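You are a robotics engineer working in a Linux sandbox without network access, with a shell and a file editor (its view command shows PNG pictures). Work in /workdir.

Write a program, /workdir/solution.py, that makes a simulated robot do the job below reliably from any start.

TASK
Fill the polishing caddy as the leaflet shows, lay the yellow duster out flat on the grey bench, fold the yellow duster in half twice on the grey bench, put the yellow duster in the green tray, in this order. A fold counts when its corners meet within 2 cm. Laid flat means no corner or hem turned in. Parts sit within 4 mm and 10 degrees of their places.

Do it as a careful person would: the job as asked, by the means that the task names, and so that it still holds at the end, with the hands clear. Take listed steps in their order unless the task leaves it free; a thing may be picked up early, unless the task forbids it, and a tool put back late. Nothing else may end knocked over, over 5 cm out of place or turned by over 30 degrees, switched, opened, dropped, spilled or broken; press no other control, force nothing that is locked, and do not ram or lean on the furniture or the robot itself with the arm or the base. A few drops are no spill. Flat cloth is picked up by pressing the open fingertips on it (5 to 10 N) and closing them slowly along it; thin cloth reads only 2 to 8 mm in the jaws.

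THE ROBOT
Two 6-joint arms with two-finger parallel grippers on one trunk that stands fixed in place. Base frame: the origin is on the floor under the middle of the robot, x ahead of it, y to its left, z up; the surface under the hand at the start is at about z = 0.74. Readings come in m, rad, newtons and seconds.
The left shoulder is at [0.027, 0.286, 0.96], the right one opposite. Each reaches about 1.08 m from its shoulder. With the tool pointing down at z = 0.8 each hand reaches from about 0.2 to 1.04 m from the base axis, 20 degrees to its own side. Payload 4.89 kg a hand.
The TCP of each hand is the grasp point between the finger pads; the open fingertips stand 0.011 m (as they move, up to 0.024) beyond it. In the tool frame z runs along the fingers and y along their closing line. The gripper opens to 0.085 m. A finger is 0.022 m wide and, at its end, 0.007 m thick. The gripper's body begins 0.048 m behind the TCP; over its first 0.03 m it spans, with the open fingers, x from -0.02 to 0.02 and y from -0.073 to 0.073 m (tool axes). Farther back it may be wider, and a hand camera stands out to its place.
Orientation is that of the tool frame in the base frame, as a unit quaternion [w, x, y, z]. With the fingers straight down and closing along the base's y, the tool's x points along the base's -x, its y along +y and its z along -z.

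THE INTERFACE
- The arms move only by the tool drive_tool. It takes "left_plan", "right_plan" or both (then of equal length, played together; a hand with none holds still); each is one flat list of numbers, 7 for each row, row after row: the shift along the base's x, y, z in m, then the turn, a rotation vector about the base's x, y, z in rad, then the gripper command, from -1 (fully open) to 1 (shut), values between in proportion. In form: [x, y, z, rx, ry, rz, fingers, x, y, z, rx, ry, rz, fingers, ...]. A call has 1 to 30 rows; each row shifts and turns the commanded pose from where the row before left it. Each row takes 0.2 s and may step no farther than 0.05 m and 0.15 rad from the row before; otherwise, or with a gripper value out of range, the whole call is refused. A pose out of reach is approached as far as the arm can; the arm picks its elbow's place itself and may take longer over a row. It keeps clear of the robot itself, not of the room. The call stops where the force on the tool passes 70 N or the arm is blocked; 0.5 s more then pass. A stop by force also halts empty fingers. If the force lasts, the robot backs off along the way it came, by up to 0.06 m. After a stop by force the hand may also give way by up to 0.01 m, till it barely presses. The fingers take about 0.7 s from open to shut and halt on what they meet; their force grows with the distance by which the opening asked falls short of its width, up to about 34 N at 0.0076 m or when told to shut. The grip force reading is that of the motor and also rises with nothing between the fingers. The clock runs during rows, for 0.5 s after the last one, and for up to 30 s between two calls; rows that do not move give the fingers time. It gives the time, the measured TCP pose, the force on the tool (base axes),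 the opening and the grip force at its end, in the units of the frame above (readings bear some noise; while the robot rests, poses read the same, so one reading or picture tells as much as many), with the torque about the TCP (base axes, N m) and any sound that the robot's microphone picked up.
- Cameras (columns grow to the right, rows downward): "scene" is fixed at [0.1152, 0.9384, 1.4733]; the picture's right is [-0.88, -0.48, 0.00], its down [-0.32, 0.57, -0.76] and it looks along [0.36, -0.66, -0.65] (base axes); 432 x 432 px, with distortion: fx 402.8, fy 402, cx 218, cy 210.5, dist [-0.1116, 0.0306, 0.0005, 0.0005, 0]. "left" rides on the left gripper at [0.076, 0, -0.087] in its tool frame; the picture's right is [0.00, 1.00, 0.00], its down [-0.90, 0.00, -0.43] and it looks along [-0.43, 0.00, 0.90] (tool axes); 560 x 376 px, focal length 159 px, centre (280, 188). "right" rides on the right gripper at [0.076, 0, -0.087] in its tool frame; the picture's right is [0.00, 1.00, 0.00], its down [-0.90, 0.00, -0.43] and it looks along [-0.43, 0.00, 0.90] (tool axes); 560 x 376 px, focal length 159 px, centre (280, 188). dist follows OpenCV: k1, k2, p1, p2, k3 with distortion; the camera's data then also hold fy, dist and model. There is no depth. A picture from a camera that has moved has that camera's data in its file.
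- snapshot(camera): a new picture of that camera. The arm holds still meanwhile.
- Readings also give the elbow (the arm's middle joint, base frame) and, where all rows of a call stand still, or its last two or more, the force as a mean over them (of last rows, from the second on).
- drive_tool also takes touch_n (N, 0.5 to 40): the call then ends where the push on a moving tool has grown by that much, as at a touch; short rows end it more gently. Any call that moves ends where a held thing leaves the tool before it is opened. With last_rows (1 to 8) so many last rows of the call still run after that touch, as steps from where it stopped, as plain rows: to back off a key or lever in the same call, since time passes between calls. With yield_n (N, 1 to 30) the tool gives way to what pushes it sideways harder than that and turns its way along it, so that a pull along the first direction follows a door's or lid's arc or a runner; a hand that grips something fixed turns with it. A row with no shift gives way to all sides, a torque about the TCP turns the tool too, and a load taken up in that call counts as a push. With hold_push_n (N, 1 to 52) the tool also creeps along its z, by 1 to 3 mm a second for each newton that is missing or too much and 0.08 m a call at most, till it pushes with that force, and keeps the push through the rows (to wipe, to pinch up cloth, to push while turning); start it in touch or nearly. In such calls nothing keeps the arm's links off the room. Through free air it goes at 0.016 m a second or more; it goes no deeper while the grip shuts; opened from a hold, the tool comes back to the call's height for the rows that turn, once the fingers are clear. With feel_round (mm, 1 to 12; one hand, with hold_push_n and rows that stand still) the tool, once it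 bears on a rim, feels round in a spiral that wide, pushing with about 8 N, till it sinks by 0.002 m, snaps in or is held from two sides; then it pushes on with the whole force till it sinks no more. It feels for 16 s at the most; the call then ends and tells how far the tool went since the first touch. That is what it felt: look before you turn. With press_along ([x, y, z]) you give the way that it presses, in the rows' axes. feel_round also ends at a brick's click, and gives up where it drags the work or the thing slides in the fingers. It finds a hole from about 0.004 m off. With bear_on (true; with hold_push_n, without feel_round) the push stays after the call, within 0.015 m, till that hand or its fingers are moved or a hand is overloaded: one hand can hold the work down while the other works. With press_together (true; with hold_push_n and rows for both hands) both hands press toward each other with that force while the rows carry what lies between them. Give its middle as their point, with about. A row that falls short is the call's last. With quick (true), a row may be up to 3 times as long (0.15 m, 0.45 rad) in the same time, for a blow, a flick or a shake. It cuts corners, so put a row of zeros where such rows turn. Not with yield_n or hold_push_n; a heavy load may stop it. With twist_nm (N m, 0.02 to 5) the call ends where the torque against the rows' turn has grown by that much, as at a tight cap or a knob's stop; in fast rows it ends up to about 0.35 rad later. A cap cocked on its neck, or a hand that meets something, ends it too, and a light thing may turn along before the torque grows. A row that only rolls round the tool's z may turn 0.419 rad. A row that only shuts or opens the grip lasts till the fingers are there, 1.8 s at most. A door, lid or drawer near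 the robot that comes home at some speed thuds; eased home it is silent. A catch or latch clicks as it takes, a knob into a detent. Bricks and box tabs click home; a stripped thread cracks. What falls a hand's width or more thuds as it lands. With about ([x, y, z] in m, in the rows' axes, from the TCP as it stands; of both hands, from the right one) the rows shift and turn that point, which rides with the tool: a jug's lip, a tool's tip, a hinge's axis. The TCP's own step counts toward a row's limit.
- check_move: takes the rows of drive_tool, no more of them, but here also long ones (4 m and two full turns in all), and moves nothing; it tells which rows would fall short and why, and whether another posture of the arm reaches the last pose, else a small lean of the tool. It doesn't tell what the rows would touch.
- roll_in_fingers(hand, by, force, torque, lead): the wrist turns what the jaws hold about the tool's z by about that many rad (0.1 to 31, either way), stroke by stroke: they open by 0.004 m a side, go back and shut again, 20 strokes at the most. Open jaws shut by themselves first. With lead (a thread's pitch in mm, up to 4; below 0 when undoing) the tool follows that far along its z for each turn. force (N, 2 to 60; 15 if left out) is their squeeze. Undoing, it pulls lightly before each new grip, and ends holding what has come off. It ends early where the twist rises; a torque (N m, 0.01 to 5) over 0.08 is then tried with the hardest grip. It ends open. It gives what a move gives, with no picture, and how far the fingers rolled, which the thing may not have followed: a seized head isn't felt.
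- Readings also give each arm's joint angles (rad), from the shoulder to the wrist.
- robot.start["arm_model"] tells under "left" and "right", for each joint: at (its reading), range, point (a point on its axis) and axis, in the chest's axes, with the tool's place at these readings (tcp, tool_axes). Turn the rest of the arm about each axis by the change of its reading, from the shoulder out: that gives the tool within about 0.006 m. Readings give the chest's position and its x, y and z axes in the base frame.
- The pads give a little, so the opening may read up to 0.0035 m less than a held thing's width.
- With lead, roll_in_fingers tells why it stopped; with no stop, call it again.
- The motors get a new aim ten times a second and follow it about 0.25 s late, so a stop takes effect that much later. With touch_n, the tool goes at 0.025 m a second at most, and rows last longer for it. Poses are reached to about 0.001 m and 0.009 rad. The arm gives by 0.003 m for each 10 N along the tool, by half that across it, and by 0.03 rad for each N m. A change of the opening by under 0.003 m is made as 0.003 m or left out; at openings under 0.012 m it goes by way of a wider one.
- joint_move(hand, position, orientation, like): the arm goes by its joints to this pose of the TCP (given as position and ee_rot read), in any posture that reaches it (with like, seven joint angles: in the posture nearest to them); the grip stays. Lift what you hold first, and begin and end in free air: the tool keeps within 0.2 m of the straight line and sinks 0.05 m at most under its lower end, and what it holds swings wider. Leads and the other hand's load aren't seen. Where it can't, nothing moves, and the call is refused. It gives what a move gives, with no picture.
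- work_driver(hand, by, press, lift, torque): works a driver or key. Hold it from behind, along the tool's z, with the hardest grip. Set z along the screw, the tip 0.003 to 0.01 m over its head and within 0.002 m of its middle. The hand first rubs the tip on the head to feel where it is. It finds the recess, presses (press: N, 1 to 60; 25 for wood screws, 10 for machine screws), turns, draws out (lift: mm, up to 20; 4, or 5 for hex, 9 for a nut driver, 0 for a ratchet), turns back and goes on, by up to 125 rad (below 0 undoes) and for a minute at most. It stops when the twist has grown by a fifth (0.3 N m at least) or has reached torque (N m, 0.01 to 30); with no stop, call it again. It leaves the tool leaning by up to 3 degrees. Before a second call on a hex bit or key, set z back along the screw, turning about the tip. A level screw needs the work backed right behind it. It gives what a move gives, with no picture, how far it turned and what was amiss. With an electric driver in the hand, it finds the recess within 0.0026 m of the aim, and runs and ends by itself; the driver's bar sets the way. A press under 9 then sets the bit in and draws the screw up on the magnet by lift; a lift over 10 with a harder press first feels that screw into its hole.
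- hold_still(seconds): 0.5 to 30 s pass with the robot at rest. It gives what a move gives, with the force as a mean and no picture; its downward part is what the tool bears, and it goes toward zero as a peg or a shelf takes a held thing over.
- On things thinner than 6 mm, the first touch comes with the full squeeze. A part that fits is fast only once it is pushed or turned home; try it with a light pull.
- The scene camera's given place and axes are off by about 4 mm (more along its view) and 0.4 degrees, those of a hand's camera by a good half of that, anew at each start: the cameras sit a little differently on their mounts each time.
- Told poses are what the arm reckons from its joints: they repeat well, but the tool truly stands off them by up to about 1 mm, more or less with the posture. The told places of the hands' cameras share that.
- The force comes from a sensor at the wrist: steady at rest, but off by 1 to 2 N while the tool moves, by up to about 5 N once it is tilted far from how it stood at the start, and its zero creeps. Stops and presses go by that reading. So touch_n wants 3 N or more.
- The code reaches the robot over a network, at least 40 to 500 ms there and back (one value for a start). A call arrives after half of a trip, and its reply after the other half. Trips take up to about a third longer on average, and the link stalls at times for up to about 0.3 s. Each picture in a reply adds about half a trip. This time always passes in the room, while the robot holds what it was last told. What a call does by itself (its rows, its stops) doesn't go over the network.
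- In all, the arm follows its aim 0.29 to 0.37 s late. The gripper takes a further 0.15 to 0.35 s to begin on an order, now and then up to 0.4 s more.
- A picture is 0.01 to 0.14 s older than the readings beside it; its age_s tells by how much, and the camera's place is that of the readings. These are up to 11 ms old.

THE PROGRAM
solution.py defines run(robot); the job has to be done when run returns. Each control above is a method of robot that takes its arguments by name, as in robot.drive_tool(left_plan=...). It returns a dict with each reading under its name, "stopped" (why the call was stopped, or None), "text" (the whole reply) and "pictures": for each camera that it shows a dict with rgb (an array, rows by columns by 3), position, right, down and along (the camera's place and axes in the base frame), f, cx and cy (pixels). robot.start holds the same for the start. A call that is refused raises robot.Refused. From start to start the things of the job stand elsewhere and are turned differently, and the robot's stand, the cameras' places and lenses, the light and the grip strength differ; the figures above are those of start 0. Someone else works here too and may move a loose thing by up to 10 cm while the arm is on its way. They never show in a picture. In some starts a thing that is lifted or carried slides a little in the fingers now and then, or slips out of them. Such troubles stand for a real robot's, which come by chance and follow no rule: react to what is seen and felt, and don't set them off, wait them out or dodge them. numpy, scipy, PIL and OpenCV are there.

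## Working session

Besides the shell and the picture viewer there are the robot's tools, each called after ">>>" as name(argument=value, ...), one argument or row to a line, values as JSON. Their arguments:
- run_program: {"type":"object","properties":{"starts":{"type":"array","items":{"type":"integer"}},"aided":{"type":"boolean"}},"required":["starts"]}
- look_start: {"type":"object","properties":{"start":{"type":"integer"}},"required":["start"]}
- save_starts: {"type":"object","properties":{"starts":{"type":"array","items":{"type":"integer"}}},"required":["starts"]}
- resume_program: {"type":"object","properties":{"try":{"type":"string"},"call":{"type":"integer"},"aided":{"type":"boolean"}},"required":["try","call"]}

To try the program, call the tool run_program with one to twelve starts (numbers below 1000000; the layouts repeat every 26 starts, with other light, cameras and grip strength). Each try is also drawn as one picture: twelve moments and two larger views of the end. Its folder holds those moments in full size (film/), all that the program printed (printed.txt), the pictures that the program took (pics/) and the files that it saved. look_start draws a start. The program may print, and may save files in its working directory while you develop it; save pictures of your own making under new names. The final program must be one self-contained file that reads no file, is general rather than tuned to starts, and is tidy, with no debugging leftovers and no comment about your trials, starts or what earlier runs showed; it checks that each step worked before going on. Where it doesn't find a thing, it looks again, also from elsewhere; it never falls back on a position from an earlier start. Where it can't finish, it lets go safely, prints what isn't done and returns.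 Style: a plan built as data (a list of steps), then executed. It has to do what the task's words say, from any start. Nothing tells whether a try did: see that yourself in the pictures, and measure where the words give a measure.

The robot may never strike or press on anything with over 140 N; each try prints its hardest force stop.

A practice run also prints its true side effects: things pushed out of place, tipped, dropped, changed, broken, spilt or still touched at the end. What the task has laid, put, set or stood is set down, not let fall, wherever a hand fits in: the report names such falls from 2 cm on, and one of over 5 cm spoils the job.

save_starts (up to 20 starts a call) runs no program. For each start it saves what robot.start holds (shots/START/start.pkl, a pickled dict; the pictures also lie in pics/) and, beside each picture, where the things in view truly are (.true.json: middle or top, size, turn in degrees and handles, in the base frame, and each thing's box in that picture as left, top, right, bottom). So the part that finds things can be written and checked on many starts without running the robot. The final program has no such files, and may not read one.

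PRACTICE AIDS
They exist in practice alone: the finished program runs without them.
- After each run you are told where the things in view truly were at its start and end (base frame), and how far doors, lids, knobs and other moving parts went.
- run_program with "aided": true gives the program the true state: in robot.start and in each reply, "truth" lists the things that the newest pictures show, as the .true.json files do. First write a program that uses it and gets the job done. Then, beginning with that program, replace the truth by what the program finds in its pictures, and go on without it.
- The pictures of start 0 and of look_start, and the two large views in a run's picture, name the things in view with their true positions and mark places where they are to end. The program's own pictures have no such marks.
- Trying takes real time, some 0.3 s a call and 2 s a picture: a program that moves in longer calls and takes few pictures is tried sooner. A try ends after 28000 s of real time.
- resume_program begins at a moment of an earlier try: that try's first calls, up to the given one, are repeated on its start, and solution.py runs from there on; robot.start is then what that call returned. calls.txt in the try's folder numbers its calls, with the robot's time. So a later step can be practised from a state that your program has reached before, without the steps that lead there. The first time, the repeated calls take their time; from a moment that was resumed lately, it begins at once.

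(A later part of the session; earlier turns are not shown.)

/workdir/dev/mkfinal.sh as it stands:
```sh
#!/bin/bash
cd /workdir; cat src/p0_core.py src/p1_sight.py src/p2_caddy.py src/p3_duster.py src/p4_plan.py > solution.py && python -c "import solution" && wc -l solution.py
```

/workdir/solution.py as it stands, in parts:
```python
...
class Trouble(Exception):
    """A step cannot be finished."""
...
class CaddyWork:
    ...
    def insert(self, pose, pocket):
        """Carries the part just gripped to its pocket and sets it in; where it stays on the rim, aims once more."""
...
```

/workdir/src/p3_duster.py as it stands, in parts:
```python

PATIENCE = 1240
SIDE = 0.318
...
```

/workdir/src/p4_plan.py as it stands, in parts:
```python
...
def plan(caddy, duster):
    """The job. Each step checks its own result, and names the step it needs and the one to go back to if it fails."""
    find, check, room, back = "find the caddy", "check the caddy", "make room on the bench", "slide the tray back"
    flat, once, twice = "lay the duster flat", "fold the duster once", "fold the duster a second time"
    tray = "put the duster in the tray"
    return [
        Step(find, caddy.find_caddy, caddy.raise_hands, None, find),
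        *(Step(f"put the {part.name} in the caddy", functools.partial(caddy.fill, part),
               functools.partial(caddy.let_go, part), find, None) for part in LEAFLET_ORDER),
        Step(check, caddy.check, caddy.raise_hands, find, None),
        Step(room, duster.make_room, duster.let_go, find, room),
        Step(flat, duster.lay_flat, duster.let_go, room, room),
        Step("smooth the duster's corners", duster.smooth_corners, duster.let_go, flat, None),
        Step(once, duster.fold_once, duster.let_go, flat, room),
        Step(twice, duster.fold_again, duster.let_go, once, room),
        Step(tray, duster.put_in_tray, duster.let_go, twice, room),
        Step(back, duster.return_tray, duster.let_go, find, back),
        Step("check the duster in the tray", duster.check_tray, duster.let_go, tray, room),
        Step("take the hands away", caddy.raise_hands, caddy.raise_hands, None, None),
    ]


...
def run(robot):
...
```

View /workdir/runs/089_start69/film.png

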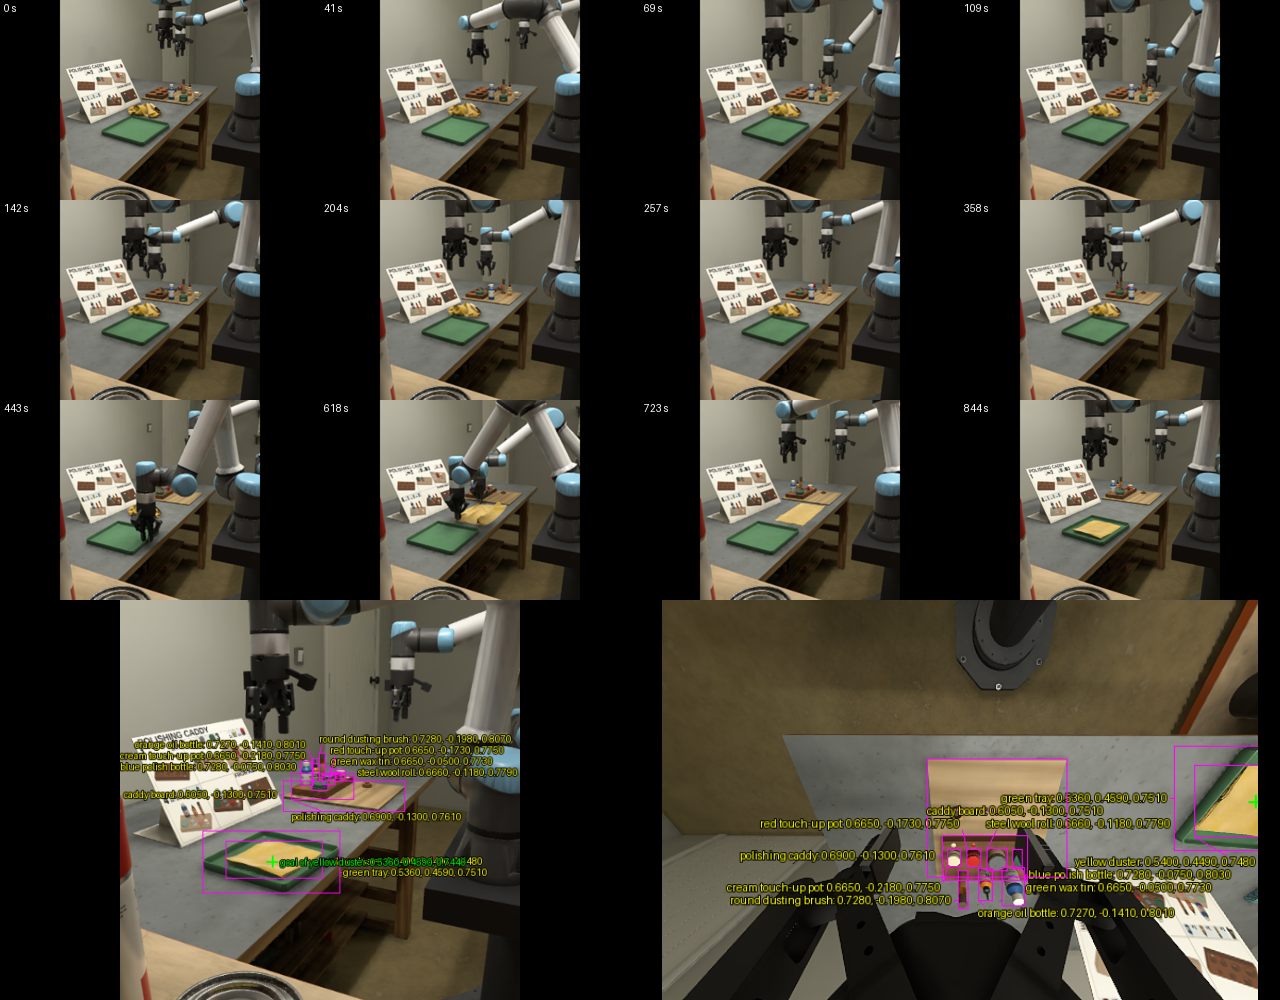

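```bash
cd /workdir; sed -i 's/^PATIENCE = 1240/PATIENCE = 5000/' src/p3_duster.py
sed -i "s/duster.smooth_corners, duster.let_go, flat, None)/duster.smooth_corners, duster.let_go, flat, room)/" src/p4_plan.py
bash dev/mkfinal.sh; diff dev/final_089.py solution.py
cat > /tmp/loop.py <<'E'
import sys; sys.path.insert(0,'/workdir')
import solution as S
class A:
    def __init__(s,r): s.state={'time':0}
def trial(fails):
    log=[]
    class W:
        layout=None
        def __init__(s,*a): pass
        def __getattr__(s,n):
            def f(*a):
                log.append(n)
                if fails.get(n,0)>0: fails[n]-=1; raise S.Trouble('x')
            return f
    S.Arms,S.CaddyWork,S.DusterWork=A,W,W
    S.run(None); print(len(log),log[-7:])
trial({}); trial({'smooth_corners':1,'fold_again':2}); trial({'smooth_corners':99})
E
python /tmp/loop.py | grep -v ": x"; grep -n -i "truth\|pickle\|debug\|#" solution.py | head
```

```text
1466 solution.py
885c885
< PATIENCE = 1240
---
> PATIENCE = 5000
1426c1426
<         Step("smooth the duster's corners", duster.smooth_corners, duster.let_go, flat, None),
---
>         Step("smooth the duster's corners", duster.smooth_corners, duster.let_go, flat, room),
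The job is done.
18 ['smooth_corners', 'fold_once', 'fold_again', 'put_in_tray', 'return_tray', 'check_tray', 'raise_hands']
The job is done.
34 ['smooth_corners', 'fold_once', 'fold_again', 'put_in_tray', 'return_tray', 'check_tray', 'raise_hands']
Not done: smooth the duster's corners.
55 ['let_go', 'fold_once', 'fold_again', 'put_in_tray', 'return_tray', 'check_tray', 'raise_hands']
28:# Each paint is one or more boxes of log(red / green), log(green / blue) and log(brightness), the bench being zero.
```

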